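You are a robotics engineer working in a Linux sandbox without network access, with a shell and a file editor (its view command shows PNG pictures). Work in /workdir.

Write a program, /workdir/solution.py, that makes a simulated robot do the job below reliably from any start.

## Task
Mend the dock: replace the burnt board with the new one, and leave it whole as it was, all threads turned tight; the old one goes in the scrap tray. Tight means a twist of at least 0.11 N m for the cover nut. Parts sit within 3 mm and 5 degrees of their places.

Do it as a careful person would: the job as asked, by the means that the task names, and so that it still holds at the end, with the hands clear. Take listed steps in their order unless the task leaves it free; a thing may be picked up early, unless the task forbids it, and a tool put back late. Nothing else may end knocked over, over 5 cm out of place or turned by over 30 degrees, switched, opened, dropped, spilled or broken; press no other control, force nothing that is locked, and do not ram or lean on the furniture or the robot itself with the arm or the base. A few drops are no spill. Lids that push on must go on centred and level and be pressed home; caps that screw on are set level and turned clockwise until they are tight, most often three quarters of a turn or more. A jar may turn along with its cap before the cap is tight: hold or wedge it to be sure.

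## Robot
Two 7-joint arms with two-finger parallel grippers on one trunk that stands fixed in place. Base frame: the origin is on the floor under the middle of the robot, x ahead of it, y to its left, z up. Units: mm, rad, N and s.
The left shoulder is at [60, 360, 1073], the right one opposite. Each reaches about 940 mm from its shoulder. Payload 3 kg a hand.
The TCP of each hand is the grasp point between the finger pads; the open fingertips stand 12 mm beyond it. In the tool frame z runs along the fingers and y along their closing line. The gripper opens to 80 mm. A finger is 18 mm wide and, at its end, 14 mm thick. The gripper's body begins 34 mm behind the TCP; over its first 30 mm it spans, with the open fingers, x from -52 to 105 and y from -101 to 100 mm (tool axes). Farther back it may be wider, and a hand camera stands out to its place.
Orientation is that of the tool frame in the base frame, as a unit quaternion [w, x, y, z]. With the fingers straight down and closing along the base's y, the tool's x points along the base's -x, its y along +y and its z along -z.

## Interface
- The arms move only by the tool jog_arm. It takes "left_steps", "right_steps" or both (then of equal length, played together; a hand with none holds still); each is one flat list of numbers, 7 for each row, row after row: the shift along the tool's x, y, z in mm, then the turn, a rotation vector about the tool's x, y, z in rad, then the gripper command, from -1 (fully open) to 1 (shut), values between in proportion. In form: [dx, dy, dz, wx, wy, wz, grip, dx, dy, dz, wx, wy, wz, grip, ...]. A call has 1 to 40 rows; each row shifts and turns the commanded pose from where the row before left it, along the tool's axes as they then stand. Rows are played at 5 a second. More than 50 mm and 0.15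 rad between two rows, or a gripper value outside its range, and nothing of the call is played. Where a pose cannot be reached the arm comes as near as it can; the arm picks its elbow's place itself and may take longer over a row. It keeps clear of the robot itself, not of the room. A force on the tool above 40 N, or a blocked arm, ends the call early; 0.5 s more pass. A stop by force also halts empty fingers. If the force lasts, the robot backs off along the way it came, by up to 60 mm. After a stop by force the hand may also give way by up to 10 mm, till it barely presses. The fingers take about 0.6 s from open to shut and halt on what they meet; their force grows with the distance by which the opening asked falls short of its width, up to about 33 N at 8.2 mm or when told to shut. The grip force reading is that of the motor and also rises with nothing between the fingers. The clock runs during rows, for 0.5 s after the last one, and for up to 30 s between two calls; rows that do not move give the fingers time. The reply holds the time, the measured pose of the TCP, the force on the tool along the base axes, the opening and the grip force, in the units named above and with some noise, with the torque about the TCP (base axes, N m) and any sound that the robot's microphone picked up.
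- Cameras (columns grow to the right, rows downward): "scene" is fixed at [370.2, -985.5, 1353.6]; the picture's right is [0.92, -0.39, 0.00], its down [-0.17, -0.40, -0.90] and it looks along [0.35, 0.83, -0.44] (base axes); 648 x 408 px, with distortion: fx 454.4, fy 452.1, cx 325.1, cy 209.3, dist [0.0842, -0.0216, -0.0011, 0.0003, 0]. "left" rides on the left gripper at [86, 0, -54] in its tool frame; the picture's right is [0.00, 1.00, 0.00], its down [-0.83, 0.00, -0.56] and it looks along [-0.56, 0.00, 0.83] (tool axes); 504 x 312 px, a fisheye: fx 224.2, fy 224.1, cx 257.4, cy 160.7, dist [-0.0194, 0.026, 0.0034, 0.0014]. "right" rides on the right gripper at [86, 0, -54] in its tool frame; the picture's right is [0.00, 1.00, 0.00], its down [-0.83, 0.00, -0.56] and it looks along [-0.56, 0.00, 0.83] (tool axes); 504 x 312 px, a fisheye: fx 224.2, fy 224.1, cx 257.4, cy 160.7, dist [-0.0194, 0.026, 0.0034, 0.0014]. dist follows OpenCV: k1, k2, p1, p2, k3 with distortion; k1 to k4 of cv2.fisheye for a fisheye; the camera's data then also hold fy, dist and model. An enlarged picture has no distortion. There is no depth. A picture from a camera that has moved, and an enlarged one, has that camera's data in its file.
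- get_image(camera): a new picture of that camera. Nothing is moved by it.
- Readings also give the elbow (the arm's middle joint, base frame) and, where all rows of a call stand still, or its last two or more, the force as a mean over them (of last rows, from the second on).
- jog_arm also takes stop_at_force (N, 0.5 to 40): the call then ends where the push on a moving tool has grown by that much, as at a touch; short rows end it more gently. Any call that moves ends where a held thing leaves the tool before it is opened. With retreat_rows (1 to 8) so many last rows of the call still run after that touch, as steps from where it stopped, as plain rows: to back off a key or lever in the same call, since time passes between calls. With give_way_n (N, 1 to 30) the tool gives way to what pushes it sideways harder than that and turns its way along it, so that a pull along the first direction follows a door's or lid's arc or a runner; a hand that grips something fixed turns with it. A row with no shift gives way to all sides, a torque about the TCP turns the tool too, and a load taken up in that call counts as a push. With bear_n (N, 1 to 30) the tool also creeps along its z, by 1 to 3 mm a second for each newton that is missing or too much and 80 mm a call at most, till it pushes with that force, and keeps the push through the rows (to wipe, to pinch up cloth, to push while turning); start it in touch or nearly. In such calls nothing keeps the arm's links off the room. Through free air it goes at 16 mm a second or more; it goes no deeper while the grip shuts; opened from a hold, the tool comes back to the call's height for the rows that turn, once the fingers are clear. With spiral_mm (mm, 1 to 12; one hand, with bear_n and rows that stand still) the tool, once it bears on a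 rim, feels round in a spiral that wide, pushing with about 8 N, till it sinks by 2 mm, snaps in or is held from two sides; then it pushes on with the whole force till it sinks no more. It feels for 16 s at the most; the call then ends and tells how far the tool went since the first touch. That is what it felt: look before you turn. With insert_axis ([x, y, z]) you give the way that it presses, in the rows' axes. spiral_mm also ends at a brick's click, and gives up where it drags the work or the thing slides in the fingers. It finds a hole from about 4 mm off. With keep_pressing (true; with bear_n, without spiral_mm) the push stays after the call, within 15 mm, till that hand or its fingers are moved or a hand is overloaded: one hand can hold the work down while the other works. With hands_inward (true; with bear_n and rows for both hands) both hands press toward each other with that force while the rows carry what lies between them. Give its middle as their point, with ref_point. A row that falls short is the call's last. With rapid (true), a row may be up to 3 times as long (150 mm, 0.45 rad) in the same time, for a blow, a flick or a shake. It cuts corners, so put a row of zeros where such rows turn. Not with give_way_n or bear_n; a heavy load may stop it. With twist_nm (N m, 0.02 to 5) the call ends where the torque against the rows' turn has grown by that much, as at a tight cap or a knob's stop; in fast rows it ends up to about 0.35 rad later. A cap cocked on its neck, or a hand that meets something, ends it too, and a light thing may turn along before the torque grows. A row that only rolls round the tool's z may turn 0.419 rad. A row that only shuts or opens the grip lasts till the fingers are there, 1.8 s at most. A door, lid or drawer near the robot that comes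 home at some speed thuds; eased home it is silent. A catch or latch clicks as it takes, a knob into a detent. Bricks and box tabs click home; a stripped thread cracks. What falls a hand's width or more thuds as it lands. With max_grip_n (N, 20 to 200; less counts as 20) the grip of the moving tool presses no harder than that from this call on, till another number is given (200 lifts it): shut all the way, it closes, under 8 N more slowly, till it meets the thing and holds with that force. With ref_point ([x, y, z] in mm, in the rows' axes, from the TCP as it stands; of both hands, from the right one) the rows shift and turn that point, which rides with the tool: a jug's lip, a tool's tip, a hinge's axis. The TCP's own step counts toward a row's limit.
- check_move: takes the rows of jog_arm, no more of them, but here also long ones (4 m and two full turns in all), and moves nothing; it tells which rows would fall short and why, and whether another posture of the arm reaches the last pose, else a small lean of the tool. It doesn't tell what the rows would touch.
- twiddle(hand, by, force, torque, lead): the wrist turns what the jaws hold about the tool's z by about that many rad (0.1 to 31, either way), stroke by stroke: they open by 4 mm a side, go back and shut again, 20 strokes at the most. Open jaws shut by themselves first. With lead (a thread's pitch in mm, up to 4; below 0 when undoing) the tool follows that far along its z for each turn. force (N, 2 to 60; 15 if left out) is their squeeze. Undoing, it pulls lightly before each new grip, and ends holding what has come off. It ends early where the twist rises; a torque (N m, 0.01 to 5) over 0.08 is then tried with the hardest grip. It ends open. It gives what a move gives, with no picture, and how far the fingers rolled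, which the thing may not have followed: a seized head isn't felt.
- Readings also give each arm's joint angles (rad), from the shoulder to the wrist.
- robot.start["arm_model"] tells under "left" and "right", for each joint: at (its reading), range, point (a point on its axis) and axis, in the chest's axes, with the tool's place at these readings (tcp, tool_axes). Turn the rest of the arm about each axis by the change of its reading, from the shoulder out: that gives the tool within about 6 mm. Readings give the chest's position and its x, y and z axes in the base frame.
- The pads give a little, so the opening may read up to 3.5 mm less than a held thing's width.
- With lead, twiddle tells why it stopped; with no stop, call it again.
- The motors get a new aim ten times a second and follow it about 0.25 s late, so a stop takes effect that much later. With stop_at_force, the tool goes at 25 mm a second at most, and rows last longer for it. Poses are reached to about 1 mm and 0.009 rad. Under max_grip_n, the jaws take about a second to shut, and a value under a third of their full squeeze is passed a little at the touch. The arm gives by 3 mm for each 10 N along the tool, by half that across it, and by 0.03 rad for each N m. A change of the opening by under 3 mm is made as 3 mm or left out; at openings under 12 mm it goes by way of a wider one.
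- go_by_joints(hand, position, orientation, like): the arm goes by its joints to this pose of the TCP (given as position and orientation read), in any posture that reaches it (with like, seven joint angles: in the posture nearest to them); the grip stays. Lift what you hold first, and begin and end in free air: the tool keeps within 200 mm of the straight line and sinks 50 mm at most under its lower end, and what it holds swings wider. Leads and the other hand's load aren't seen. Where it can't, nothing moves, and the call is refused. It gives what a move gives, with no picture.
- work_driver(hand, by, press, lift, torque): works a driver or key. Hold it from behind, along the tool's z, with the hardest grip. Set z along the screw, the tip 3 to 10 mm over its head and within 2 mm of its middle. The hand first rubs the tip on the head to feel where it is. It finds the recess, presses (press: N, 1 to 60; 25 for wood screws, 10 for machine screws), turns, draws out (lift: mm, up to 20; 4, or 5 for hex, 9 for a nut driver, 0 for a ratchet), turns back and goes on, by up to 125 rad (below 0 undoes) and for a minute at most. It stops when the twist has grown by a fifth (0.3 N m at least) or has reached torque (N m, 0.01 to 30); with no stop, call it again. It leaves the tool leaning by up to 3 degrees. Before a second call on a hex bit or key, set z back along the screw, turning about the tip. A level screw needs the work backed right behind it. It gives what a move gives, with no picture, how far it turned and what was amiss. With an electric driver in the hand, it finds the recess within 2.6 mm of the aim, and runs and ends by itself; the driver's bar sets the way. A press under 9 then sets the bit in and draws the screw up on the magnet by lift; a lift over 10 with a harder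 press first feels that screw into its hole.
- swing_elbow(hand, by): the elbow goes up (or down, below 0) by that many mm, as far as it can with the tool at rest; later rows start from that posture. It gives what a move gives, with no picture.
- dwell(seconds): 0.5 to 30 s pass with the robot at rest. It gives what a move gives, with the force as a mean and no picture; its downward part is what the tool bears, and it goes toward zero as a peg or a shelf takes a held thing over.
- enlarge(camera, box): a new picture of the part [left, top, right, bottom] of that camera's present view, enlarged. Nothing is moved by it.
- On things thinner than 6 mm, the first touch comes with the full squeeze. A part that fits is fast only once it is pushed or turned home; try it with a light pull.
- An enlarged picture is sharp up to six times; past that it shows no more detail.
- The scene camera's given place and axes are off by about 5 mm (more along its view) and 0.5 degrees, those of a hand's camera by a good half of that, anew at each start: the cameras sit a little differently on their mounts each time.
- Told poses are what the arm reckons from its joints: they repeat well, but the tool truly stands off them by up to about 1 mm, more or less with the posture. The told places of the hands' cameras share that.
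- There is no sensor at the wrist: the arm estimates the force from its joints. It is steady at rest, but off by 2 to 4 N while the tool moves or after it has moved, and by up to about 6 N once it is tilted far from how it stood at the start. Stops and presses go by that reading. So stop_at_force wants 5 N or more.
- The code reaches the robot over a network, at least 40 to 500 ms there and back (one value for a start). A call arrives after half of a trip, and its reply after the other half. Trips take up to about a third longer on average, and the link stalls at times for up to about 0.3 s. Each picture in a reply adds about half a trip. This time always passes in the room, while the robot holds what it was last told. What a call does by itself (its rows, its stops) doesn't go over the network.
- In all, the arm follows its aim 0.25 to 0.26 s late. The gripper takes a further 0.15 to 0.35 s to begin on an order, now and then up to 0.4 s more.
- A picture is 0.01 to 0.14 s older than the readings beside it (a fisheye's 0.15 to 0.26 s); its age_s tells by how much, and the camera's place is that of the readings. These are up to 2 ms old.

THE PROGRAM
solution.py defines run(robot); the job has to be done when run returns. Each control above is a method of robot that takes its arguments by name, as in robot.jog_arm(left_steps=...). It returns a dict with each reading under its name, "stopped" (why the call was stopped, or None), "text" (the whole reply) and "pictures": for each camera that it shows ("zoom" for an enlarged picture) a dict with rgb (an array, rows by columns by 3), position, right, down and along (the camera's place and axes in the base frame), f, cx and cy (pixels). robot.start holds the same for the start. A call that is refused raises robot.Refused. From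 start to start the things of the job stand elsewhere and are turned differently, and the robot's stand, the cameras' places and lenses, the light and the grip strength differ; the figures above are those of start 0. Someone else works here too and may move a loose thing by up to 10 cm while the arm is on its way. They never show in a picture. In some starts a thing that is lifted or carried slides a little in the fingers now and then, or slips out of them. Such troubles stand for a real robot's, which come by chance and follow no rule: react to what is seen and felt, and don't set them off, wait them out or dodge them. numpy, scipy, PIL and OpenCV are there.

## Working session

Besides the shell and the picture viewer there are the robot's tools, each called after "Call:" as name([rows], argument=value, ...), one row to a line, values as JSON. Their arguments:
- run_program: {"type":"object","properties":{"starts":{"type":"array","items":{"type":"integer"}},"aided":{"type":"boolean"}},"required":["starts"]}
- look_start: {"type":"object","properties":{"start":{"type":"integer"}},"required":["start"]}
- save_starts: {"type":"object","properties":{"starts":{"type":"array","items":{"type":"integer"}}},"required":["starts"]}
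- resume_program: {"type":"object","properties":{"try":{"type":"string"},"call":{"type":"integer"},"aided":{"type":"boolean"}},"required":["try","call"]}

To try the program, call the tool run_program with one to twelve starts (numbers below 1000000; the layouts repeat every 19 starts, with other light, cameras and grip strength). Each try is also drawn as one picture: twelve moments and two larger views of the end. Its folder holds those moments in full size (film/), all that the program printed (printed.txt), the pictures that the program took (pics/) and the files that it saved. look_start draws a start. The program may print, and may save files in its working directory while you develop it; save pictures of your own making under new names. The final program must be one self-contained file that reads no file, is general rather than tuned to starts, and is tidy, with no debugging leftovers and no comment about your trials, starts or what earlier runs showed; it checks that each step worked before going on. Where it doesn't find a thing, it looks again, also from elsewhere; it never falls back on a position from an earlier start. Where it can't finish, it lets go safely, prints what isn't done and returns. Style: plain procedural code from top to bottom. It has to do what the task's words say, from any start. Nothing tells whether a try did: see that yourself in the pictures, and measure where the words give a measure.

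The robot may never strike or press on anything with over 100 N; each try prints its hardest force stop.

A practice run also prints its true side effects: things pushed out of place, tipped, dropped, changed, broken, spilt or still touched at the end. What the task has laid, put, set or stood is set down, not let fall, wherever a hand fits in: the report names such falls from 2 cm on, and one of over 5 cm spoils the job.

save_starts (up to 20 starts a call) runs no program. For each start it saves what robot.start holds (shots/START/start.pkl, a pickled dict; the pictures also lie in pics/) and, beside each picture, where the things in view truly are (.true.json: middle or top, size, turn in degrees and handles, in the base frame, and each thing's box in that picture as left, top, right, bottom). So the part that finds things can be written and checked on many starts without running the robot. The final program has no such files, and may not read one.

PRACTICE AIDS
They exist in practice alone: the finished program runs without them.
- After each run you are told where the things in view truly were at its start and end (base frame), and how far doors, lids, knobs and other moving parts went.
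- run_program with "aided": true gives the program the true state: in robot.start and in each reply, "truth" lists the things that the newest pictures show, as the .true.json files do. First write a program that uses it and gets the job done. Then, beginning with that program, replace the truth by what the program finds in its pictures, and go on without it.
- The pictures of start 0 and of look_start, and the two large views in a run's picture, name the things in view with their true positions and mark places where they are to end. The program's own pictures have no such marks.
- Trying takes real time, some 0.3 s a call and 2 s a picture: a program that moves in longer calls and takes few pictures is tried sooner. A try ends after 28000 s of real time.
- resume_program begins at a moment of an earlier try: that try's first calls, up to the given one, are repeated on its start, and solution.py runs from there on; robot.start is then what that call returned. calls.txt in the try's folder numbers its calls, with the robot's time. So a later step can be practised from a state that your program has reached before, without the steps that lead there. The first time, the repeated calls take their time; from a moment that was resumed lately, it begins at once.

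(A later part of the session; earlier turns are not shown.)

```bash
cd /workdir && cat src/a_head.py src/b_models.py
```

```text
"""Mend the dock: open it, scrap the burnt board, fit the new one, close it and tighten the nuts.

Parts are found by fitting simple solid models to the pictures of the hand cameras.
Lengths are in mm and angles in degrees; a pose is a 4 x 4 matrix in the base frame.
"""
import cv2
import numpy as np
from scipy.optimize import least_squares
from scipy.spatial.transform import Rotation


# ---------------------------------------------------------------- geometry

def unit(vectors):
    return vectors / (np.linalg.norm(vectors, axis=-1, keepdims=True) + 1e-9)


def pose_at(position, yaw=0.0):
    pose = np.eye(4)
    pose[:3, :3] = Rotation.from_euler("z", yaw, degrees=True).as_matrix()
    pose[:3, 3] = position
    return pose


def turned(rotation_vector, position=(0, 0, 0)):
    pose = pose_at(position)
    pose[:3, :3] = Rotation.from_rotvec(rotation_vector, degrees=True).as_matrix()
    return pose


def carry_points(pose, points):
    return np.asarray(points, float) @ pose[:3, :3].T + pose[:3, 3]


def raised(pose, height):
    return pose_at([0, 0, height]) @ pose


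def wrap(angle, period=360.0):
    return (angle + period / 2) % period - period / 2


def yaw_of(pose):
    return np.degrees(np.arctan2(-pose[0, 1], pose[1, 1]))


def tilt_of(pose):
    return np.degrees(np.arccos(min(1.0, abs(pose[2, 2]))))


def levelled(pose):
    return pose_at(pose[:3, 3], yaw_of(pose))


def apart(pose, other):
    return np.linalg.norm(pose[:2, 3] - other[:2, 3])


inverse = np.linalg.inv


# ---------------------------------------------------------------- part models
# A model is a list of convex solids in the part's own frame, z = 0 at its foot.
# A solid with a colour is looked for in the pictures; its weight tells how much it counts.

def prism(outline, low, high, colour, weight):
    """A solid: its corners, its faces as planes, and points on its edges with the two faces that meet there."""
    count = len(outline)
    corners = np.array([[*point, z] for z in (low, high) for point in outline], float)
    normals = unit(np.cross(np.roll(corners[:count], -1, 0) - corners[:count], [0, 0, 1]))
    planes = np.r_[np.c_[normals, (normals * corners[:count]).sum(axis=1)], [[0, 0, 1, high + 0.03], [0, 0, -1, -low]]]
    pairs = [(k, (k + 1) % count) for k in range(count)]
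    edges = [(a, b, a, count + 1) for a, b in pairs] + [(count + a, count + b, a, count) for a, b in pairs]
    edges += [(b, count + b, a, b) for a, b in pairs if high - low > 2]
    rows = []
    for start, end, *faces in edges:
        way = corners[end] - corners[start]
        steps = max(1, int(np.linalg.norm(way) / 2.5))
        rows += [[*(corners[start] + way * (k + 0.5) / steps), *unit(way), *faces] for k in range(steps)]
    rows = np.array(rows)
    return dict(corners=corners, planes=planes, points=rows[:, :3], tangents=rows[:, 3:6], faces=rows[:, 6:].astype(int),
                colour=colour, weight=weight)


def box(x, y, length, width, low, high, colour=None, weight=0.0):
    corners = np.array([[1, 1], [-1, 1], [-1, -1], [1, -1]]) * [length / 2, width / 2] + [x, y]
    return prism(corners, low, high, colour, weight)


def disc(x, y, diameter, low, high, colour=None, weight=0.0):
    """A round solid; oval if two diameters are given."""
    count = int(np.clip(np.max(diameter) * 2, 6, 24))
    angles = np.arange(count) * 2 * np.pi / count
    outline = np.c_[np.cos(angles), np.sin(angles)] * diameter / 2 / np.cos(np.pi / count)
    return prism(outline + [x, y], low, high, colour, weight)


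def moved(model, pose):
    return [dict(solid, corners=carry_points(pose, solid["corners"]), points=carry_points(pose, solid["points"]),
                 tangents=solid["tangents"] @ pose[:3, :3].T,
                 planes=(solid["planes"] * [1, 1, 1, -1]) @ inverse(pose) * [1, 1, 1, -1]) for solid in model]


def corners_of(model):
    return np.concatenate([solid["corners"] for solid in model])


def board_model(transformer, capacitors, marks):
    return ([box(0, 0, 60, 42, 0, 1.6, "pcb", 2),
             box(-3, 0, 19.8, 19.8, 1.6, 15.4, transformer, 2),
             box(-3, 0, 20.3, 6.7, 1.6, 15.8, "no " + transformer, 0.5),
             box(-23, -6, 8.8, 18, 1.6, 8.2, "white", 1.5)]
            + [disc(19, y, 7.6, 1.6, 11.8) for y in (-12, -2)]
            + [disc(19, y, 7.6, 11.9, 11.9, capacitors, 0.4) for y in (-12, -2)]
            + [disc(x, 16, 4, 1.6, 1.6, "no pcb", 0.1) for x in (-25, 25)] + marks)


def can_model(length, width, height):
    return [box(0, 0, length, width, 0, height - 0.1), box(0, 0, length, width, height, height, "grey", 1)]


STUD_X, HOLE_PITCH, THREAD_PITCH, MAT_THICKNESS, PAD_THICKNESS = 56.0, 7.92, 0.8, 8.0, 8.0
RIM_HEIGHT, COVER_TOP, STUD_TOP = 35.0, 39.0, 47.0

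NUT = [disc(0, 0, 18, 2.5, 11, "black", 1), disc(0, 0, 13, 0, 2.5), disc(0, 0, 5.6, 11, 11, "dark", 0.1)]
FALLEN_NUT = [NUT[0], disc(0, 0, 13, 0, 2.5, "black", 0.3), NUT[2], disc(0, 0, 5.6, -0.05, -0.05, "dark", 0.1)]
STUD = [disc(0, 0, 5, 0, 7.2, "light", 1), disc(0, 0, 3.1, 7.2, 8, "light", 0.2)]
COVER = ([box(0, 0, 140, 100, 0, 4, "cover", 3)]
         + [box(0, y, 55, 12, 4, 22) for y in (-20.5, 20.5)]
         + [box(x, 0, 3.2, 8.2, 4, 4.5, "gold", 0.25) for x in (-12, -4, 4, 12)])
SCORCH = [disc(8, -5.3, (40, 29.4), 1.6, 1.65, "brown"), disc(9.5, -5, (35, 25), 1.6, 1.7, "black")]
HOLES = np.array([[HOLE_PITCH * i, HOLE_PITCH * j, 27.05] for j in range(-2, 3) for i in range(-3, 4)])
SHIELD = can_model(69.2, 51.4, 27) + [disc(x, y, 1.9, z, z, "dark", 0.04) for x, y, z in HOLES]
WALLS = [(0, 48.5, 134, 3), (0, -48.5, 134, 3), (68.5, 0, 3, 94), (-68.5, 0, 3, 94)]
POSTS = [disc(x, 0, size, 0, top) for x in (-STUD_X, STUD_X) for size, top in ((12, RIM_HEIGHT), (5, STUD_TOP))]
PINS = [disc(x, y, 3, 0, 17) for x in (-25, 25) for y in (-16, 16)]
HOUSING_WALLS = [box(*wall, 0, RIM_HEIGHT - 0.1) for wall in WALLS] + POSTS
HOUSING = HOUSING_WALLS + [box(*wall, RIM_HEIGHT, RIM_HEIGHT, "light", 0.5) for wall in WALLS]
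TRAY = [box(0, 0, 115.5, 100, 21, 23.5, "red", 1), box(0, 0, 110, 95, 0, 21, "red", 0.5)]
TRAY_WALLS = [box(*wall, 0, 24) for wall in ((0, 47.5, 115, 5), (0, -47.5, 115, 5), (55, 0, 5, 100), (-55, 0, 5, 100))]
TRAY_FLOOR = np.array([52.0, 45.0, 4.0])


def shape(model, period, slant, rough=None, solid=None, floor=0.0, doubt=0.0, **handling):
    """One way in which a thing can lie.

    model: what is fitted; rough: what is searched for from afar; solid: what the hand keeps clear of;
    period: the turn after which it looks the same, 0 if round; slant: how far from level it is looked for;
    floor: the height that the fingertips stay above; doubt: what is taken off its score against the other ways.
    Handling: grip, the grasp point; jaws, for each way to close on it the turn, the width and the opening;
    entry, its way down into its seat; tipping, the grasp point and the hand's last lean for turning it over.
    """
    solid = solid or model[:4]
    return dict(handling, model=model, period=period, slant=slant, rough=rough or model, floor=floor, doubt=doubt,
                corners=corners_of(solid), points=np.concatenate([part["points"] for part in solid]), solid=solid)


def board_shapes(transformer, capacitors, marks):
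    model = board_model(transformer, capacitors, marks)
    underside = [box(0, 0, 42, 60, 14, 15.6, "pcb", 1), box(0, 0, 20, 20, 0, 14), box(0, 0, 16, 16, 15.7, 15.7, "pcb", 2)]
    return [shape(model, 360, 5.0, solid=model[:6], floor=1.6, grip=[-3, 0, 16.5], jaws=[(0, 19.5, 31)], entry=7.0),
            shape(underside, 180, 5.0, doubt=0.25, grip=[0, 0, 19], jaws=[(0, 59.5, 72), (90, 41.5, 52)],
                  tipping=([-12, 0, 18], 80))]


def fallen_shield(length, width, height, jaws, tipping):
    return shape(can_model(length, width, height), 180, 2.0, doubt=0.25, grip=[0, 0, height - 1],
                 jaws=jaws, tipping=([0, 0, height - 4], tipping))


NUT_JAWS = [(0, 16.6, 30), (0, 16.6, 23)]
NUT_SHAPES = [shape(NUT, 0, 0.1, solid=NUT[:2], grip=[0, 0, 13.5], jaws=NUT_JAWS, entry=3.0),
              shape(moved(FALLEN_NUT, turned([0, 180, 0], [0, 0, 11])), 0, 0.1, doubt=0.02,
                    grip=[0, 0, 13], jaws=NUT_JAWS, tipping=([0, 0, 15.7], 50)),
              shape(moved(FALLEN_NUT, turned([0, -90, 0], [6.75, 0, 9])), 360, 0.5, doubt=0.02,
                    grip=[0, 0, 14], jaws=[(0, 17, 30), (90, 10.5, 24)], tipping=([-4, 0, 15.7], 50)),
              shape(moved(FALLEN_NUT, turned([0, -45, 0], [4.8, 0, 4.6])), 360, 0.5, doubt=0.03,
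                    grip=[0, 0, 14], jaws=NUT_JAWS, tipping=([-4, 0, 15.7], 12))]

# By thing: how it lies the right way up, then how else it may lie after a fall.
SHAPES = {
    "housing": [shape(HOUSING, 180, 0.2, [box(0, 0, 140, 100, 0, RIM_HEIGHT, "grey", 1)], HOUSING_WALLS + PINS)],
    "tray": [shape(TRAY, 180, 0.5, TRAY[:1], TRAY_WALLS)],
    "cover": [shape(COVER, 180, 2.0, solid=COVER[:3], floor=4.0, grip=[0, 0, 19], jaws=[(0, 52.7, 70)], entry=12.0)],
    "shield": [shape(SHIELD, 180, 2.0, SHIELD[:2], SHIELD[:1], grip=[0, 0, 24.5], entry=6.5,
                     jaws=[(0, 51.3, 58), (0, 51.3, 54.5), (90, 69, 78)]),
               fallen_shield(51.4, 69.2, 27, [(0, 69, 79), (90, 51.3, 58)], 56),
               fallen_shield(27, 69.2, 51.4, [(0, 69, 79), (90, 26.8, 36)], 50),
               fallen_shield(27, 51.4, 69.2, [(0, 51.3, 64), (90, 26.8, 36)], 50)],
    "burnt board": board_shapes("brown", "black", SCORCH),
    "new board": board_shapes("yellow", "blue", []),
    "left nut": NUT_SHAPES,
    "right nut": NUT_SHAPES,
}
```

```bash
cd /workdir && cat src/c_vision.py
```

```text
# ---------------------------------------------------------------- pictures

# Ranges of log(G / R), log(G / B) and brightness for each colour, once the cast is taken out.
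# The glossy boards have a second, paler range for where they mirror a lamp.
COLOURS = dict(
    mat=(0.36, 1.10, -0.13, 0.15, 25, 255), wood=(-0.24, 0.06, 0.14, 0.48, 70, 260),
    cover=(0.16, 0.85, 0.20, 0.85, 15, 170), pink=(-0.46, -0.21, -0.12, 0.07, 90, 260),
    pcb=(0.22, 2.50, 0.18, 1.10, 15, 220, 0.10, 0.40, 0.10, 0.40, 80, 220),
    yellow=(-0.60, 0.00, 0.72, 3.50, 40, 260), gold=(-0.75, -0.05, 0.40, 2.50, 45, 260),
    brown=(-0.90, -0.04, 0.14, 0.64, 5, 150), red=(-3.00, -0.65, -0.30, 0.60, 30, 260),
    blue=(-0.10, 1.00, -1.80, -0.30, 25, 220), white=(-0.15, 0.15, -0.10, 0.20, 70, 260),
    grey=(-0.15, 0.15, -0.12, 0.14, 55, 260), black=(-0.24, 0.16, -0.20, 0.21, -20, 80))
MAT_TINT = np.array([0.54, 0.03])


def tint_of(rgb):
    logs = np.log(rgb + 4)
    return logs[..., 1:2] - logs[..., ::2]


def colour_cast(rgb):
    """The camera's colour cast, read off the teal mat."""
    rgb = cv2.blur(rgb.astype(np.float32), (5, 5))
    tints, middle = tint_of(rgb)[rgb[..., 1] > 60], MAT_TINT
    for radius in (0.2, 0.12, 0.08):
        near = tints[np.linalg.norm(tints - middle, axis=1) < radius]
        if len(near) < 500:
            return np.zeros(2)
        middle = np.median(near, axis=0)
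    return middle - MAT_TINT


def likeness(view, colour, scale, blur=0.0):
    """A map, 0 to 1, of how much each pixel looks like the colour; scale is in pixels to the mm."""
    if colour.startswith("no "):
        return 1 - likeness(view, colour[3:], scale, blur)
    key = (colour, round(scale, 1), round(blur, 1))
    if key not in view["maps"]:
        if colour in COLOURS:
            like = np.max([np.prod([np.clip(0.5 + np.minimum(value - low, high - value) / soft, 0, 1)
                                    for value, (low, high), soft in zip(view["channels"], ranges, (0.12, 0.12, 20))], axis=0)
                           for ranges in np.reshape(COLOURS[colour], (-1, 3, 2)).tolist()], axis=0)
        else:
            level = np.log(view["channels"][2] + 8)
            contrast = level - cv2.GaussianBlur(level, (0, 0), 2.5 * scale)
            like = np.clip(contrast / (0.15 if colour == "light" else -0.25), 0, 1)
        like = like.astype(np.float32)
        view["maps"][key] = cv2.GaussianBlur(like, (0, 0), blur) if blur else like
    return view["maps"][key]


def camera_pose(view):
    return view["told"] @ view["mount"]


def to_pixels(view, points):
    camera = camera_pose(view)
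    local = (points - camera[:3, 3]) @ camera[:3, :3]
    if view["fisheye"] is None:
        flat = local[..., :2] / np.maximum(local[..., 2:], 1.0)
    else:
        radius = np.linalg.norm(local[..., :2], axis=-1, keepdims=True) + 1e-9
        angle = np.arctan2(radius, local[..., 2:])
        flat = local[..., :2] / radius * angle * np.polyval([*view["fisheye"][::-1], 1], angle ** 2)
    return flat * view["focus"] + view["centre"]


def sample(image, pixels):
    pixels = pixels.astype(np.float32)
    grid = pixels.reshape(-1, pixels.shape[-2], 2) if pixels.ndim > 1 else pixels.reshape(1, 1, 2)
    values = cv2.remap(image, grid, None, cv2.INTER_LINEAR, borderMode=cv2.BORDER_CONSTANT)
    return values.reshape(pixels.shape[:-1] + image.shape[2:])


def pixel_scale(view, point):
    """Pixels to the mm at this point."""
    steps = to_pixels(view, point + np.eye(3)) - to_pixels(view, point)
    return float(np.sqrt((steps ** 2).sum() / 2))


def hide(view, corners):
    """Mark what a convex solid with these corners hides."""
    between = np.linspace(0, 1, 5)[:, None, None, None]
    pixels = to_pixels(view, (corners[:, None] * between + corners[None] * (1 - between)).reshape(-1, 3))
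    hull = cv2.convexHull(np.clip(pixels, -2e4, 2e4).astype(np.int32))
    seen = view["seen"].copy()
    cv2.fillConvexPoly(seen, hull, 0)
    cv2.polylines(seen, [hull], True, 0, 5)
    return dict(view, seen=seen)


def told_pose(picture):
    pose = pose_at(picture["position"])
    pose[:3, :3] = Rotation.from_matrix(np.c_[picture["right"], picture["down"], picture["along"]]).as_matrix()
    return pose


def lens_of(picture):
    return dict(focus=np.array([picture["f"], picture.get("fy", picture["f"])]),
                centre=np.array([picture["cx"], picture["cy"]]),
                fisheye=list(picture["dist"]) if picture.get("model") == "fisheye" else None)


def make_view(picture, hand, opening, mount, cast):
    """A picture with its camera, its colour channels and a mask of what the hand does not hide."""
    smooth = cv2.GaussianBlur(np.asarray(picture["rgb"], np.float32), (0, 0), 0.8)
    tint = tint_of(smooth) - np.float32(cast)
    view = dict(lens_of(picture), told=told_pose(picture), mount=mount, maps={}, root=np.sqrt(smooth + 4),
                channels=(tint[..., 0], tint[..., 1], smooth.max(axis=2)), seen=np.zeros(smooth.shape[:2], np.float32))
    view["seen"][2:-2, 2:-2] = 1
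    if view["fisheye"] is not None:
        rows, columns = np.indices(view["seen"].shape)
        view["seen"] *= np.hypot(columns - view["centre"][0], rows - view["centre"][1]) < 1.08 * view["focus"][0]
    solids = [[[x, y, z] for x in (-22, 30) for y in (-100, 100) for z in (34, 50)]]
    for side in (-1, 1):
        solids.append([[x, side * (opening / 2 + y), z] for x in (-9.5, 9.5) for y in (0, 15) for z in (-12.5, 12)])
        solids.append([[x, side * (opening / 2 + y), z] for x in (-11, 11)
                       for y, z in ((4, 10), (17, 4), (8, 36), (42, 36))])
    for solid in solids:
        view = hide(view, carry_points(hand, solid))
    return view


# ---------------------------------------------------------------- fitting models to pictures

def first_hits(model, eye, points):
    """For the ray from the eye through each point: the first prism met, and where (1 = at the point)."""
    rays = points - eye
    nearest, which = np.full(len(points), np.inf), np.full(len(points), -1)
    for index, solid in enumerate(model):
        planes = solid["planes"]
        rate = rays @ planes[:, :3].T + 1e-12
        crossing = (planes[:, 3] - planes[:, :3] @ eye) / rate
        enter = np.where(rate < 0, crossing, -np.inf).max(axis=1)
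        leave = np.where(rate > 0, crossing, np.inf).min(axis=1)
        met = (enter < leave) & (enter < nearest)
        nearest[met], which[met] = enter[met], index
    return which, nearest


def colours_at(model, eye, points):
    return np.array([str(solid["colour"]) for solid in model] + ["None"])[first_hits(model, eye, points)[0]]


def silhouettes(model, eye, most):
    """Points on the coloured solids' outlines: place, tangent, way out, way in to the middle, and which solid."""
    rows = []
    for index, solid in enumerate(model):
        if solid["weight"]:
            facing = (solid["planes"][:, :3] @ eye > solid["planes"][:, 3])[solid["faces"]]
            on = np.flatnonzero(facing[:, 0] != facing[:, 1])
            on = on[::len(on) // most + 1]
            rows.append(np.c_[solid["points"][on], solid["tangents"][on],
                              solid["points"][on] - solid["corners"].mean(axis=0), np.full(len(on), index)])
    points, tangents, spokes, owners = np.split(np.concatenate(rows), [3, 6, 9], axis=1)
    outward = unit(np.cross(tangents, points - eye))
    depths = (spokes * outward).sum(axis=1, keepdims=True)
    return points, tangents, outward * np.sign(depths), np.abs(depths), owners[:, 0].astype(int)


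def patch_samples(model, eye, gap):
    """By colour: points that should show it (weight over 0) and points around that should not."""
    points, _, outward, depths, owners = silhouettes(model, eye, 50)
    deep = (depths[:, 0] > 7) & (np.arange(len(points)) % 2 == 0)
    inner = np.r_[points - outward * np.minimum(gap, depths), (points - outward * depths / 2)[deep]]
    colours, weights = (np.array([solid[key] for solid in model]) for key in ("colour", "weight"))
    rows = []
    for points, owners, sign in ((inner, np.r_[owners, owners[deep]], 1), (points + outward * gap, owners, -1)):
        keep = (colours_at(model, eye, points) == colours[owners]) == (sign > 0)
        points, owners = points[keep], owners[keep]
        rows.append(np.c_[points, sign * weights[owners] / np.bincount(owners, minlength=1)[owners], owners])
    rows = np.concatenate(rows)
    colours = colours[rows[:, 4].astype(int)]
    return {colour: rows[colours == colour, :4] for colour in dict.fromkeys(colours)}


def edge_samples(model, eye):
    """Visible points where a solid's colour ends: place, tangent, way out and colour."""
    points, tangents, outward, _, owners = silhouettes(model, eye, 500)
    colours = np.array([str(solid["colour"]) for solid in model])[owners]
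    visible = first_hits(model, eye, points)[1] > 1 - 0.6 / np.linalg.norm(points - eye, axis=1)
    visible &= colours_at(model, eye, points + 0.5 * outward) != colours
    return points[visible], tangents[visible], outward[visible], colours[visible]


def eye_in(view, pose):
    return (inverse(pose) @ camera_pose(view))[:3, 3]


def sweep(views, model, around, span, yaws, keep):
    """The best level poses of a model within span of a point, at that point's height."""
    step = 2.0
    samples = patch_samples(model, np.array([0, 0, 1e4]), 3.0)
    inner = int(span / step)
    margin = int(max(np.linalg.norm(rows[:, :2], axis=1).max() for rows in samples.values()) / step) + 2
    axis = np.arange(-inner - margin, inner + margin + 1) * step
    grid = np.stack(np.meshgrid(axis, axis, [0.0], indexing="ij"), -1)[:, :, 0] + around
    scales, size = [pixel_scale(view, np.array(around, float)) for view in views], 2 * inner + 1
    turns = np.array([pose_at([0, 0, 0], yaw)[:2, :2].T for yaw in yaws])
    scores = np.zeros((len(yaws), size, size), np.float32)
    for colour, rows in samples.items():
        likes = [likeness(view, colour, scale, 0.7 * scale) * view["seen"] + 0.25 * (1 - view["seen"])
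                 for view, scale in zip(views, scales)]
        heights = np.round(rows[:, 2] / 2) * 2
        for height in np.unique(heights):
            layer = sum(sample(like, to_pixels(view, grid + [0, 0, height])) for view, like in zip(views, likes))
            part = rows[heights == height]
            for score, cells in zip(scores, np.round(part[:, :2] @ turns / step).astype(int) + margin):
                for (i, j), weight in zip(cells, np.float32(part[:, 3])):
                    score += weight * layer[i:i + size, j:j + size]
    poses = []
    for _ in range(keep):
        k, i, j = np.unravel_index(scores.argmax(), scores.shape)
        if scores[k, i, j] <= 0:
            break
        poses.append(pose_at(grid[i + margin, j + margin], yaws[k]))
        scores[np.abs(wrap(np.array(yaws) - yaws[k])) < 35, max(0, i - 5):i + 6, max(0, j - 5):j + 6] = 0
    return poses


def patch_scores(view, samples, poses, blur):
    """How well the colours match at each of the poses: 1 at best, 0 on a plain ground."""
    scale = pixel_scale(view, poses[0, :3, 3])
    total, weight = np.zeros(len(poses)), 0.0
    for colour, rows in samples.items():
        pixels = to_pixels(view, rows[:, :3] @ poses[:, :3, :3].transpose(0, 2, 1) + poses[:, None, :3, 3])
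        seen = sample(view["seen"], pixels[0]) > 0.99
        like = sample(likeness(view, colour, scale, blur * scale), pixels)
        shares = np.abs(rows[:, 3]) * seen
        inside, outside = shares * (rows[:, 3] > 0), shares * (rows[:, 3] < 0)
        total = total + like @ inside - like @ outside * inside.sum() / max(outside.sum(), 1e-6)
        weight += inside.sum()
    whole = sum(rows[rows[:, 3] > 0, 3].sum() for rows in samples.values())
    return total / max(weight, 0.3 * whole, 1e-6)


def nudged(pose, steps):
    """The pose after shifts and turns (x, y, z, then about x, y, z) in its own axes; one for each row."""
    change = np.tile(np.eye(4), (len(steps), 1, 1))
    change[:, :3, :3] = Rotation.from_rotvec(steps[:, 3:], degrees=True).as_matrix()
    change[:, :3, 3] = steps[:, :3]
    return pose @ change


def settle(views, model, pose, spread):
    """Search around a pose, by the given spread, for the best match of the colours."""
    random = np.random.default_rng(0)
    spread, best = np.array(spread, float), np.zeros(6)
    cover = np.diag(spread ** 2)
    if len(views) == 1 and min(spread[:2]) > 1:
        sight = eye_in(views[0], pose)
        along = np.r_[sight / max(abs(sight[2]), 0.4 * np.linalg.norm(sight)) * spread[2], 0, 0, 0]
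        cover += np.outer(along, along) - np.diag([0, 0, spread[2] ** 2, 0, 0, 0])
    for gap, blur, rounds in ((2.5, 1.2, 5), (1.2, 0.5, 7)):
        samples = [patch_samples(model, eye_in(view, nudged(pose, best[None])[0]), gap) for view in views]
        for _ in range(rounds):
            steps = np.r_[[best], random.multivariate_normal(best, cover, 400)]
            poses = nudged(pose, steps)
            scores = np.mean([patch_scores(view, patches, poses, blur) for view, patches in zip(views, samples)], axis=0)
            order = np.argsort(-scores + 0.002 * ((steps / spread) ** 2).sum(axis=1))[:30]
            offsets = steps[order] - best
            cover = 0.2 * cover + 0.8 * offsets.T @ offsets / len(offsets)
            best = steps[order[:10]].mean(axis=0)
    return nudged(pose, best[None])[0]


def match_edges(view, model, pose, reach):
    """For each model edge point in view, the place of the picture's edge within reach of it."""
    points, tangents, outward, colours = edge_samples(model, eye_in(view, pose))
    pixels, along, out = (to_pixels(view, carry_points(pose, points + step)) for step in (0, tangents, outward))
    along -= pixels
    normals = unit(along[:, ::-1] * [1, -1])
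    normals *= np.sign(((out - pixels) * normals).sum(axis=1))[:, None]
    scale = pixel_scale(view, pose[:3, 3])
    side, half = int(np.clip(1.2 * scale, 4, 12)), int(max(2 * reach * scale, 4))
    offsets = np.arange(-half - side, half + side + 1) * 0.5
    taps = (pixels[:, None] + offsets[:, None] * normals[:, None]
            + np.array([-0.4, 0, 0.4])[:, None, None, None] * along[:, None])
    profile = sample(view["root"], taps).mean(axis=0)
    like = np.zeros(profile.shape[:2])
    for colour in set(colours):
        like[colours == colour] = sample(likeness(view, colour, scale), taps[:, colours == colour]).mean(axis=0)
    change = np.linalg.norm(profile[:, side + 2:2 - side] - profile[:, side - 2:-side - 2], axis=2)
    gate = like[:, :-2 * side] - like[:, 2 * side:]
    offsets = offsets[side:-side]
    strength = change * np.clip(gate + 0.15, 0.02, 0.7) * (1 - 0.5 * (offsets / offsets[-1]) ** 2)
    rows, peak = np.arange(len(points)), strength[:, 1:-1].argmax(axis=1) + 1
    before, here, after = (change[rows, peak + k] for k in (-1, 0, 1))
    shift = offsets[peak] + 0.5 * np.clip((after - before) / np.maximum(4 * here - 2 * before - 2 * after, 1e-6), -1, 1)
    trust = np.clip(here / 0.5, 0, 1) * np.clip(gate[rows, peak] * 2 + 0.3, 0, 1)
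    seen = sample(view["seen"], taps[1, :, side:-side]).min(axis=1) > 0.99
    return dict(view=view, scale=scale, points=points[seen], normals=normals[seen], trust=trust[seen],
                places=(pixels + normals * shift[:, None])[seen], share=seen.mean())


def edge_errors(matches, pose):
    errors = []
    for match in matches:
        pixels = to_pixels(match["view"], carry_points(pose, match["points"]))
        errors.append(((pixels - match["places"]) * match["normals"]).sum(axis=1) / match["scale"])
    return np.concatenate(errors)


def offset_between(pose, other):
    """The shifts and turns that lead from one pose to another, in the first one's axes."""
    change = inverse(pose) @ other
    return np.r_[change[:3, 3], Rotation.from_matrix(change[:3, :3]).as_rotvec(degrees=True)]


def refine(views, model, pose, spread, prior=None):
    """Fit a pose to the edges in the views. Gives it with the share of the visible edges that agree."""
    prior = pose if prior is None else prior
    steps, stiffness = offset_between(prior, pose), np.array(spread, float) ** -2
    for reach in (2.0, 1.2, 0.8):
        matches = [match_edges(view, model, pose, reach) for view in views]
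        trust = np.concatenate([match["trust"] for match in matches])
        if len(trust) < 6:
            return pose, 0.0
        pixel = 1 / min(match["scale"] for match in matches)
        for _ in range(4):
            errors = edge_errors(matches, pose)
            slopes = np.array([edge_errors(matches, near) - errors
                               for near in nudged(prior, steps + 0.01 * np.eye(6))]).T / 0.01
            weights = trust / (1 + (errors / max(reach / 4, pixel / 2)) ** 2) * 2000 / len(trust)
            steps = steps - np.linalg.solve(slopes.T * weights @ slopes + np.diag(stiffness),
                                            slopes.T @ (weights * errors) + steps * stiffness)
            pose = nudged(prior, steps[None])[0]
    agree = trust * (np.abs(edge_errors(matches, pose)) < max(0.4, pixel))
    return pose, agree.mean() * min(1.0, max(match["share"] for match in matches) / 0.3)


def solve_mount(cameras, poses):
    """The camera's true mount and the pose of one level thing, from its fits in several views."""
    prior = pose_at(poses[0][:3, 3], yaw_of(poses[0]))

    def unpack(values):
        return nudged(prior, values[None, :6])[0], nudged(np.eye(4), values[None, 6:])[0]

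    def misfits(values):
        thing, mount = unpack(values)
        return np.array([offset_between(thing, camera @ mount @ inverse(camera) @ pose)
                         for camera, pose in zip(cameras, poses)])

    def weighed(values):
        return np.r_[(misfits(values) / [0.3, 0.3, 0.3, 0.25, 0.25, 0.08]).ravel(),
                     values / [30, 30, 30, 0.1, 0.1, 10, 4, 4, 5, 0.4, 0.4, 0.4]]

    values = least_squares(weighed, np.zeros(12), loss="soft_l1", f_scale=2.0).x
    return *unpack(values), np.abs(misfits(values)[:, :3]).max()


def colour_match(views, model, pose):
    """How well the colours match at this pose; each of the model's main colours has to be there."""
    main, matches = {solid["colour"] for solid in model if solid["weight"] >= 2}, []
    for view in views:
        samples = patch_samples(model, eye_in(view, pose), 1.5)
        matches.append(min([patch_scores(view, samples, pose[None], 0.3)[0]]
                           + [1.5 * patch_scores(view, {colour: samples[colour]}, pose[None], 0.3)[0]
                              for colour in main & set(samples)]))
    return np.mean(matches)


def fit_from(views, model, guess, spread, prior=None, prior_spread=None):
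    """Colours first, then edges. Gives the pose and a score: about 0.8 for the real thing, under 0.4 for others.

    The shield's holes and the cover's contacts repeat, so these two are also tried one pitch to each side.
    """
    start = settle(views, model, guess, spread)
    prior = guess if prior is None else prior
    prior_spread = 2.0 * np.array(spread) if prior_spread is None else prior_spread
    hops = [(0, 0)] + [(1, 0), (-1, 0), (0, 1), (0, -1)] * (model is SHIELD or model is COVER)
    best = None
    for _ in range(3):
        starts = [start @ pose_at([HOLE_PITCH * i, HOLE_PITCH * j, 0]) for i, j in hops]
        choice = np.argmax([colour_match(views, model, pose) for pose in starts])
        if best is not None and choice == 0:
            break
        start, agreement = refine(views, model, starts[choice], prior_spread, prior)
        best = start, np.sqrt(agreement * max(0.0, colour_match(views, model, start)))
    return best


def poses_by_holes(views):
    """The shield's pose from each enlarged view that shows its whole grid of holes."""
    poses = []
    for view in views:
        if view["fisheye"] is None:
            level = np.log(view["channels"][2] + 8)
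            ground = cv2.morphologyEx(level, cv2.MORPH_CLOSE, np.ones((21, 21), np.uint8))
            settings = cv2.SimpleBlobDetector_Params()
            settings.minArea, settings.minDistBetweenBlobs, settings.minConvexity = 5, 4, 0.85
            found, centres = cv2.findCirclesGrid(np.uint8(255 * np.exp(level - ground)), (7, 5),
                                                 blobDetector=cv2.SimpleBlobDetector_create(settings))
            if found:
                rays = (centres.reshape(-1, 2) - view["centre"]) / view["focus"]
                _, turn, shift = cv2.solvePnP(HOLES * [1, 1, 0], rays, np.eye(3), None, flags=cv2.SOLVEPNP_IPPE)
                pose = camera_pose(view) @ turned(np.degrees(turn[:, 0]), shift[:, 0])
                poses.append(pose @ turned([180 * (pose[2, 2] < 0), 0, 0]) @ pose_at([0, 0, -HOLES[0, 2]]))
    return poses
```

```bash
cd /workdir && cat src/d_robot.py
```

```text
# ---------------------------------------------------------------- the arms
# A hand's pose is its tool frame turned upright: z points up the fingers and the camera looks along x.

FLIP = np.diag([-1.0, 1.0, -1.0, 1.0])
SIDES = {"left": 1, "right": -1}
FINGERTIP, FINGER_HALF_WIDTH, FINGER_THICKNESS = 12.0, 9.0, 14.0
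# The hand's body and its camera as boxes: back, front, half width and height over the grasp point.
BODY = ((-32, 32, 101, 34), (-32, 52, 101, 44), (-105, 0, 30, 44), (-105, 52, 101, 60))
BODY_CORNERS = np.array([[x, side * y, z] for side in (-1, 1)
                         for x, y, z in ((-105, 45, 52), (-32, 101, 34), (32, 101, 34), (52, 101, 44))])
WRIST_HEIGHT, WRIST_OFFSET, ARM_LENGTH, ROLL_RANGE = 207.0, 88.0, 719.0, 164.0
TOUCH_FORCE = 9.0

state = {}      # the robot, its last readings, the hand at work and where the work area ends
hands = {}      # by hand: commanded pose, grip, load and camera
places = {}     # by thing: its last known pose
shapes = {}     # by thing: the way that it lies
seats = {}      # by part: its place in the housing's frame
lost = set()    # the parts that have to be searched for
ledges = {}     # points on what else the fingers may meet: the mat's edge, the foam pad, and by part what they met beside it


class Setback(Exception):
    """A step went wrong in a way that another attempt may mend."""


class Stuck(Exception):
    """The job cannot be finished."""


def call(control, **arguments):
    reply = getattr(state["robot"], control)(**arguments)
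    state["readings"].update(reply)
    return reply


def hand_pose(hand):
    pose = pose_at(state["readings"][hand + "_position"])
    pose[:3, :3] = Rotation.from_quat(np.roll(state["readings"][hand + "_orientation"], -1)).as_matrix()
    return pose @ FLIP


def jaw_width(hand):
    return state["readings"][hand + "_width"]


def reach_left(hand, pose):
    """How many mm more the arm could stretch at this pose."""
    wrist = pose[:3, 3] + WRIST_HEIGHT * pose[:3, 2] - hands[hand]["shoulder"]
    return ARM_LENGTH - np.hypot(np.hypot(*wrist[:2]) - WRIST_OFFSET, wrist[2])


def middle_yaw(hand, pose):
    """The hand's yaw at the middle of the wrist's roll."""
    x, y, _ = pose[:3, 3] - hands[hand]["shoulder"]
    return np.degrees(np.arctan2(y, x)) - 45 * SIDES[hand]


def roll_left(hand, pose):
    return ROLL_RANGE - abs(wrap(yaw_of(pose) - middle_yaw(hand, pose)))


def room_left(pose):
    """How far the hand's body is inside the work area's right end."""
    return carry_points(pose, BODY_CORNERS)[:, 1].min() - state["right end"]


def within_reach(hand, pose, spare=3.0):
    """The pose, drawn into the work area and toward the shoulder as far as the arm's length asks."""
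    pose = pose_at([0, max(0.0, -room_left(pose)), 0]) @ pose
    for _ in range(300):
        if reach_left(hand, pose) >= spare:
            break
        pose = pose_at(2 * unit((hands[hand]["shoulder"] - pose[:3, 3]) * [1, 1, 0])) @ pose
    return pose


def poses_between(hand, start, goal, step):
    """A straight way that turns the wrist the way round that it can go."""
    yaws = [middle_yaw(hand, pose) + wrap(yaw_of(pose) - middle_yaw(hand, pose)) for pose in (start, goal)]
    leans = [offset_between(levelled(pose), pose)[3:] for pose in (start, goal)]
    turn = abs(yaws[1] - yaws[0]) + 1.5 * np.linalg.norm(leans[1] - leans[0])
    count = int(np.ceil(max(np.linalg.norm(goal[:3, 3] - start[:3, 3]) / step, turn / 7.5, 1e-6)))
    return [pose_at(start[:3, 3] * (1 - t) + goal[:3, 3] * t, yaws[0] * (1 - t) + yaws[1] * t)
            @ turned(leans[0] * (1 - t) + leans[1] * t) for t in np.arange(1, count + 1) / count]


def go(hand, *goals, step=40.0, guarded=False):
    """Move through the goals and come to rest. Gives whether the way was free; a lost load is a setback."""
    own, rows = hands[hand], []
    for goal in goals:
        for pose in poses_between(hand, own["aim"], goal, step):
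            offset = offset_between(own["aim"] @ FLIP, pose @ FLIP)
            rows.append([*offset[:3], *np.radians(offset[3:]), own["grip"]])
            own["aim"] = pose
    rows += [[0.0] * 6 + [own["grip"]]] * 3
    options = dict(stop_at_force=TOUCH_FORCE) if guarded else {}
    stopped = ""
    while rows and not stopped:
        steps, rows = [float(value) for row in rows[:40] for value in row], rows[40:]
        stopped = call("jog_arm", **{hand + "_steps": steps}, **options)["stopped"] or ""
    miss = offset_between(own["aim"], hand_pose(hand))
    arrived = not stopped and np.linalg.norm(miss[:3]) < 3 and np.linalg.norm(miss[3:]) < 2
    own["aim"] = nudged(own["aim"], miss[None] * (0.4 if arrived else 1.0))[0]
    if own["load"] and (jaw_width(hand) < own["width"] - 4 or "left the tool" in stopped):
        name = own["load"]
        let_go(hand)
        places[name] = pose_at([*places[name][:2, 3], mat_height()], yaw_of(places[name]))
        lost.add(name)
        raise Setback(f"the {name} slipped out of the fingers")
    return arrived


def set_jaws(hand, opening):
    grip = 1 - opening / 40
    if abs(grip - hands[hand]["grip"]) > 0.01:
        hands[hand]["grip"] = grip
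        call("jog_arm", **{hand + "_steps": [0.0] * 6 + [grip]})


def let_go(hand):
    """Ease off, open the fingers and draw the hand up and back."""
    own = hands[hand]
    places[own["load"]], own["load"] = hand_pose(hand) @ own["hold"], None
    go(hand, raised(own["aim"], 0.8))
    set_jaws(hand, own["opening"])
    go(hand, within_reach(hand, raised(own["aim"] @ pose_at([0, 0, 15]), 15)), step=10.0)


def lower(hand, goal, beyond=0.0, slow=5.0):
    """Feel the way down to the goal, and that much beyond. Gives the height over the goal at the end."""
    for _ in range(2):
        start = hand_pose(hand)[2, 3] - goal[2, 3]
        if start < slow + 3 or go(hand, raised(goal, slow), step=4.0, guarded=True):
            go(hand, raised(goal, -beyond), step=1.5, guarded=True)
        height = hand_pose(hand)[2, 3] - goal[2, 3]
        if height < 1.5 or start - height < 1.0:
            break
    return height


def lift(hand, height):
    goal = raised(hands[hand]["aim"], height)
    if not any(go(hand, goal, step=3.0, guarded=True) for _ in range(3)):
        raise Setback(f"the {hands[hand]['load']} did not come free")


def align(hand, goal, tolerance=0.4):
    """Go to the goal, and again until the hand stands that close to it sideways."""
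    for _ in range(4):
        go(hand, goal, step=5.0, guarded=True)
        if apart(hand_pose(hand), goal) < tolerance:
            break


# ---------------------------------------------------------------- keeping clear

def mat_height():
    return places["housing"][2, 3]


def corners_at(name, pose=None):
    return carry_points(places[name] if pose is None else pose, shapes[name]["corners"])


def known_points(*but):
    """Points on the edges of all things known."""
    return np.concatenate([carry_points(pose, shapes[name]["points"]) for name, pose in places.items() if name not in but]
                          + list(ledges.values()))


def body_gaps(x, y, z, margin):
    """How far the hand's body is above those of the points, given in its frame, that lie under it."""
    return np.concatenate([height - z[(x > back - margin) & (x < front + margin) & (np.abs(y) < side + margin)]
                           for back, front, side, height in BODY])


def headroom(pose, points, opening, load, margin):
    """How far the hand's body, and its fingers with their load, are above the given points."""
    x, y, z = carry_points(inverse(pose), points).T
    fingers = (np.abs(x) < FINGER_HALF_WIDTH + margin) & (np.abs(y) < opening / 2 + FINGER_THICKNESS + margin)
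    gaps = [body_gaps(x, y, z, margin), -FINGERTIP - z[fingers]]
    if load is not None:
        least, most = load.min(axis=0), load.max(axis=0)
        gaps.append(least[2] - z[(x > least[0] - margin) & (x < most[0] + margin)
                                 & (y > least[1] - margin) & (y < most[1] + margin)])
    return np.min(np.concatenate(gaps), initial=np.inf)


def can_work(hand, pose, points, opening, spare=0.0):
    """Whether the arm reaches this pose with the hand's body and its open fingers clear of the points."""
    if reach_left(hand, pose) < 7 + spare or roll_left(hand, pose) < 8 + spare or room_left(pose) < spare:
        return False
    x, y, z = carry_points(inverse(pose), points).T
    out = np.abs(y) - opening / 2
    fingers = ((np.abs(x) < FINGER_HALF_WIDTH + 1) & (z > -FINGERTIP - 1)
               & (out > -1) & (out < FINGER_THICKNESS + 1 + 0.75 * np.maximum(z - 4, 0)))
    return not fingers.any() and (body_gaps(x, y, z, 3 + spare) > 3).all()


def travel(hand, goal):
    """Rise, cross over and come to stand at or above the goal, no higher than the things on the way ask."""
    own, load = hands[hand], None
    step, margin, gap, floor = 20.0, 14.0, 12.0, mat_height() + 45
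    if own["load"]:
        step, margin, gap = 12.0, 6.0, 10.0 if own["width"] > 18 else 6.0
        load = corners_at(own["load"], own["hold"])
    way = [own["aim"]] + poses_between(hand, own["aim"], goal, step)
    points, heights = known_points(own["load"]), []
    for share, pose in zip(np.linspace(0, 1, len(way)), way):
        if own["load"]:
            floor = pose[2, 3] + mat_height() + 6 + gap - carry_points(pose, load)[:, 2].min()
        elif share < 1:
            floor = max(pose[2, 3], mat_height() + (85 if apart(way[0], goal) > 25 else 45))
        else:
            floor = mat_height() + 45
        heights.append(max(floor, pose[2, 3] + gap - headroom(pose, points, jaw_width(hand), load, margin),
                           goal[2, 3] if apart(pose, goal) < 30 else 0))
    heights = [max(heights[max(0, k - 1):k + 2]) for k in range(len(way))] + [heights[-1]]
    way = [within_reach(hand, raised(pose, height - pose[2, 3])) for pose, height in zip(way + [goal], heights)]
    if not go(hand, *way, step=15.0 if own["load"] else 40.0) and not go(hand, way[-1], guarded=True):
        raise Setback(f"the {hand} hand did not get through")


def parking(hand):
    return pose_at(hands[hand]["shoulder"] + [390, 140 * SIDES[hand], 130])


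def park(hand):
    """Up, back toward the trunk and out to the side."""
    rest, now = parking(hand), hands[hand]["aim"]
    up = within_reach(hand, raised(now, max(0.0, rest[2, 3] - 200 - now[2, 3])))
    go(hand, up, pose_at([rest[0, 3], up[1, 3], rest[2, 3]]), rest)


def unwind(hand):
    """Park the hand and bring its arm back to the posture that it had at the start."""
    park(hand)
    try:
        call("go_by_joints", hand=hand, position=state["readings"][hand + "_position"],
             orientation=state["readings"][hand + "_orientation"], like=hands[hand]["posture"])
    except state["robot"].Refused:
        print(f"The {hand} arm keeps its posture.")
    hands[hand]["aim"] = hand_pose(hand)


def use(hand):
    """Make this the hand at work, with the other out of its way, its elbow up and its camera calibrated."""
    twisted = abs(state["readings"][hand + "_joint angles"][2]) > 1.0
    if state["working"] != hand:
        park(state["working"])
    if twisted:
        unwind(hand)
    if state["working"] != hand or twisted:
        state["working"] = hand
        rest = parking(hand)
        go(hand, pose_at([rest[0, 3], places["housing"][1, 3], rest[2, 3]]))
    if not hands[hand]["calibrated"]:
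        calibrate(hand)
    return hand


def best_hand(pose):
    """The hand at work if it reaches well above the pose with ease, else the one that reaches it better."""
    pose = raised(levelled(pose), 40)
    if reach_left(state["working"], pose) >= 20:
        return state["working"]
    return max(hands, key=lambda hand: reach_left(hand, pose))
```

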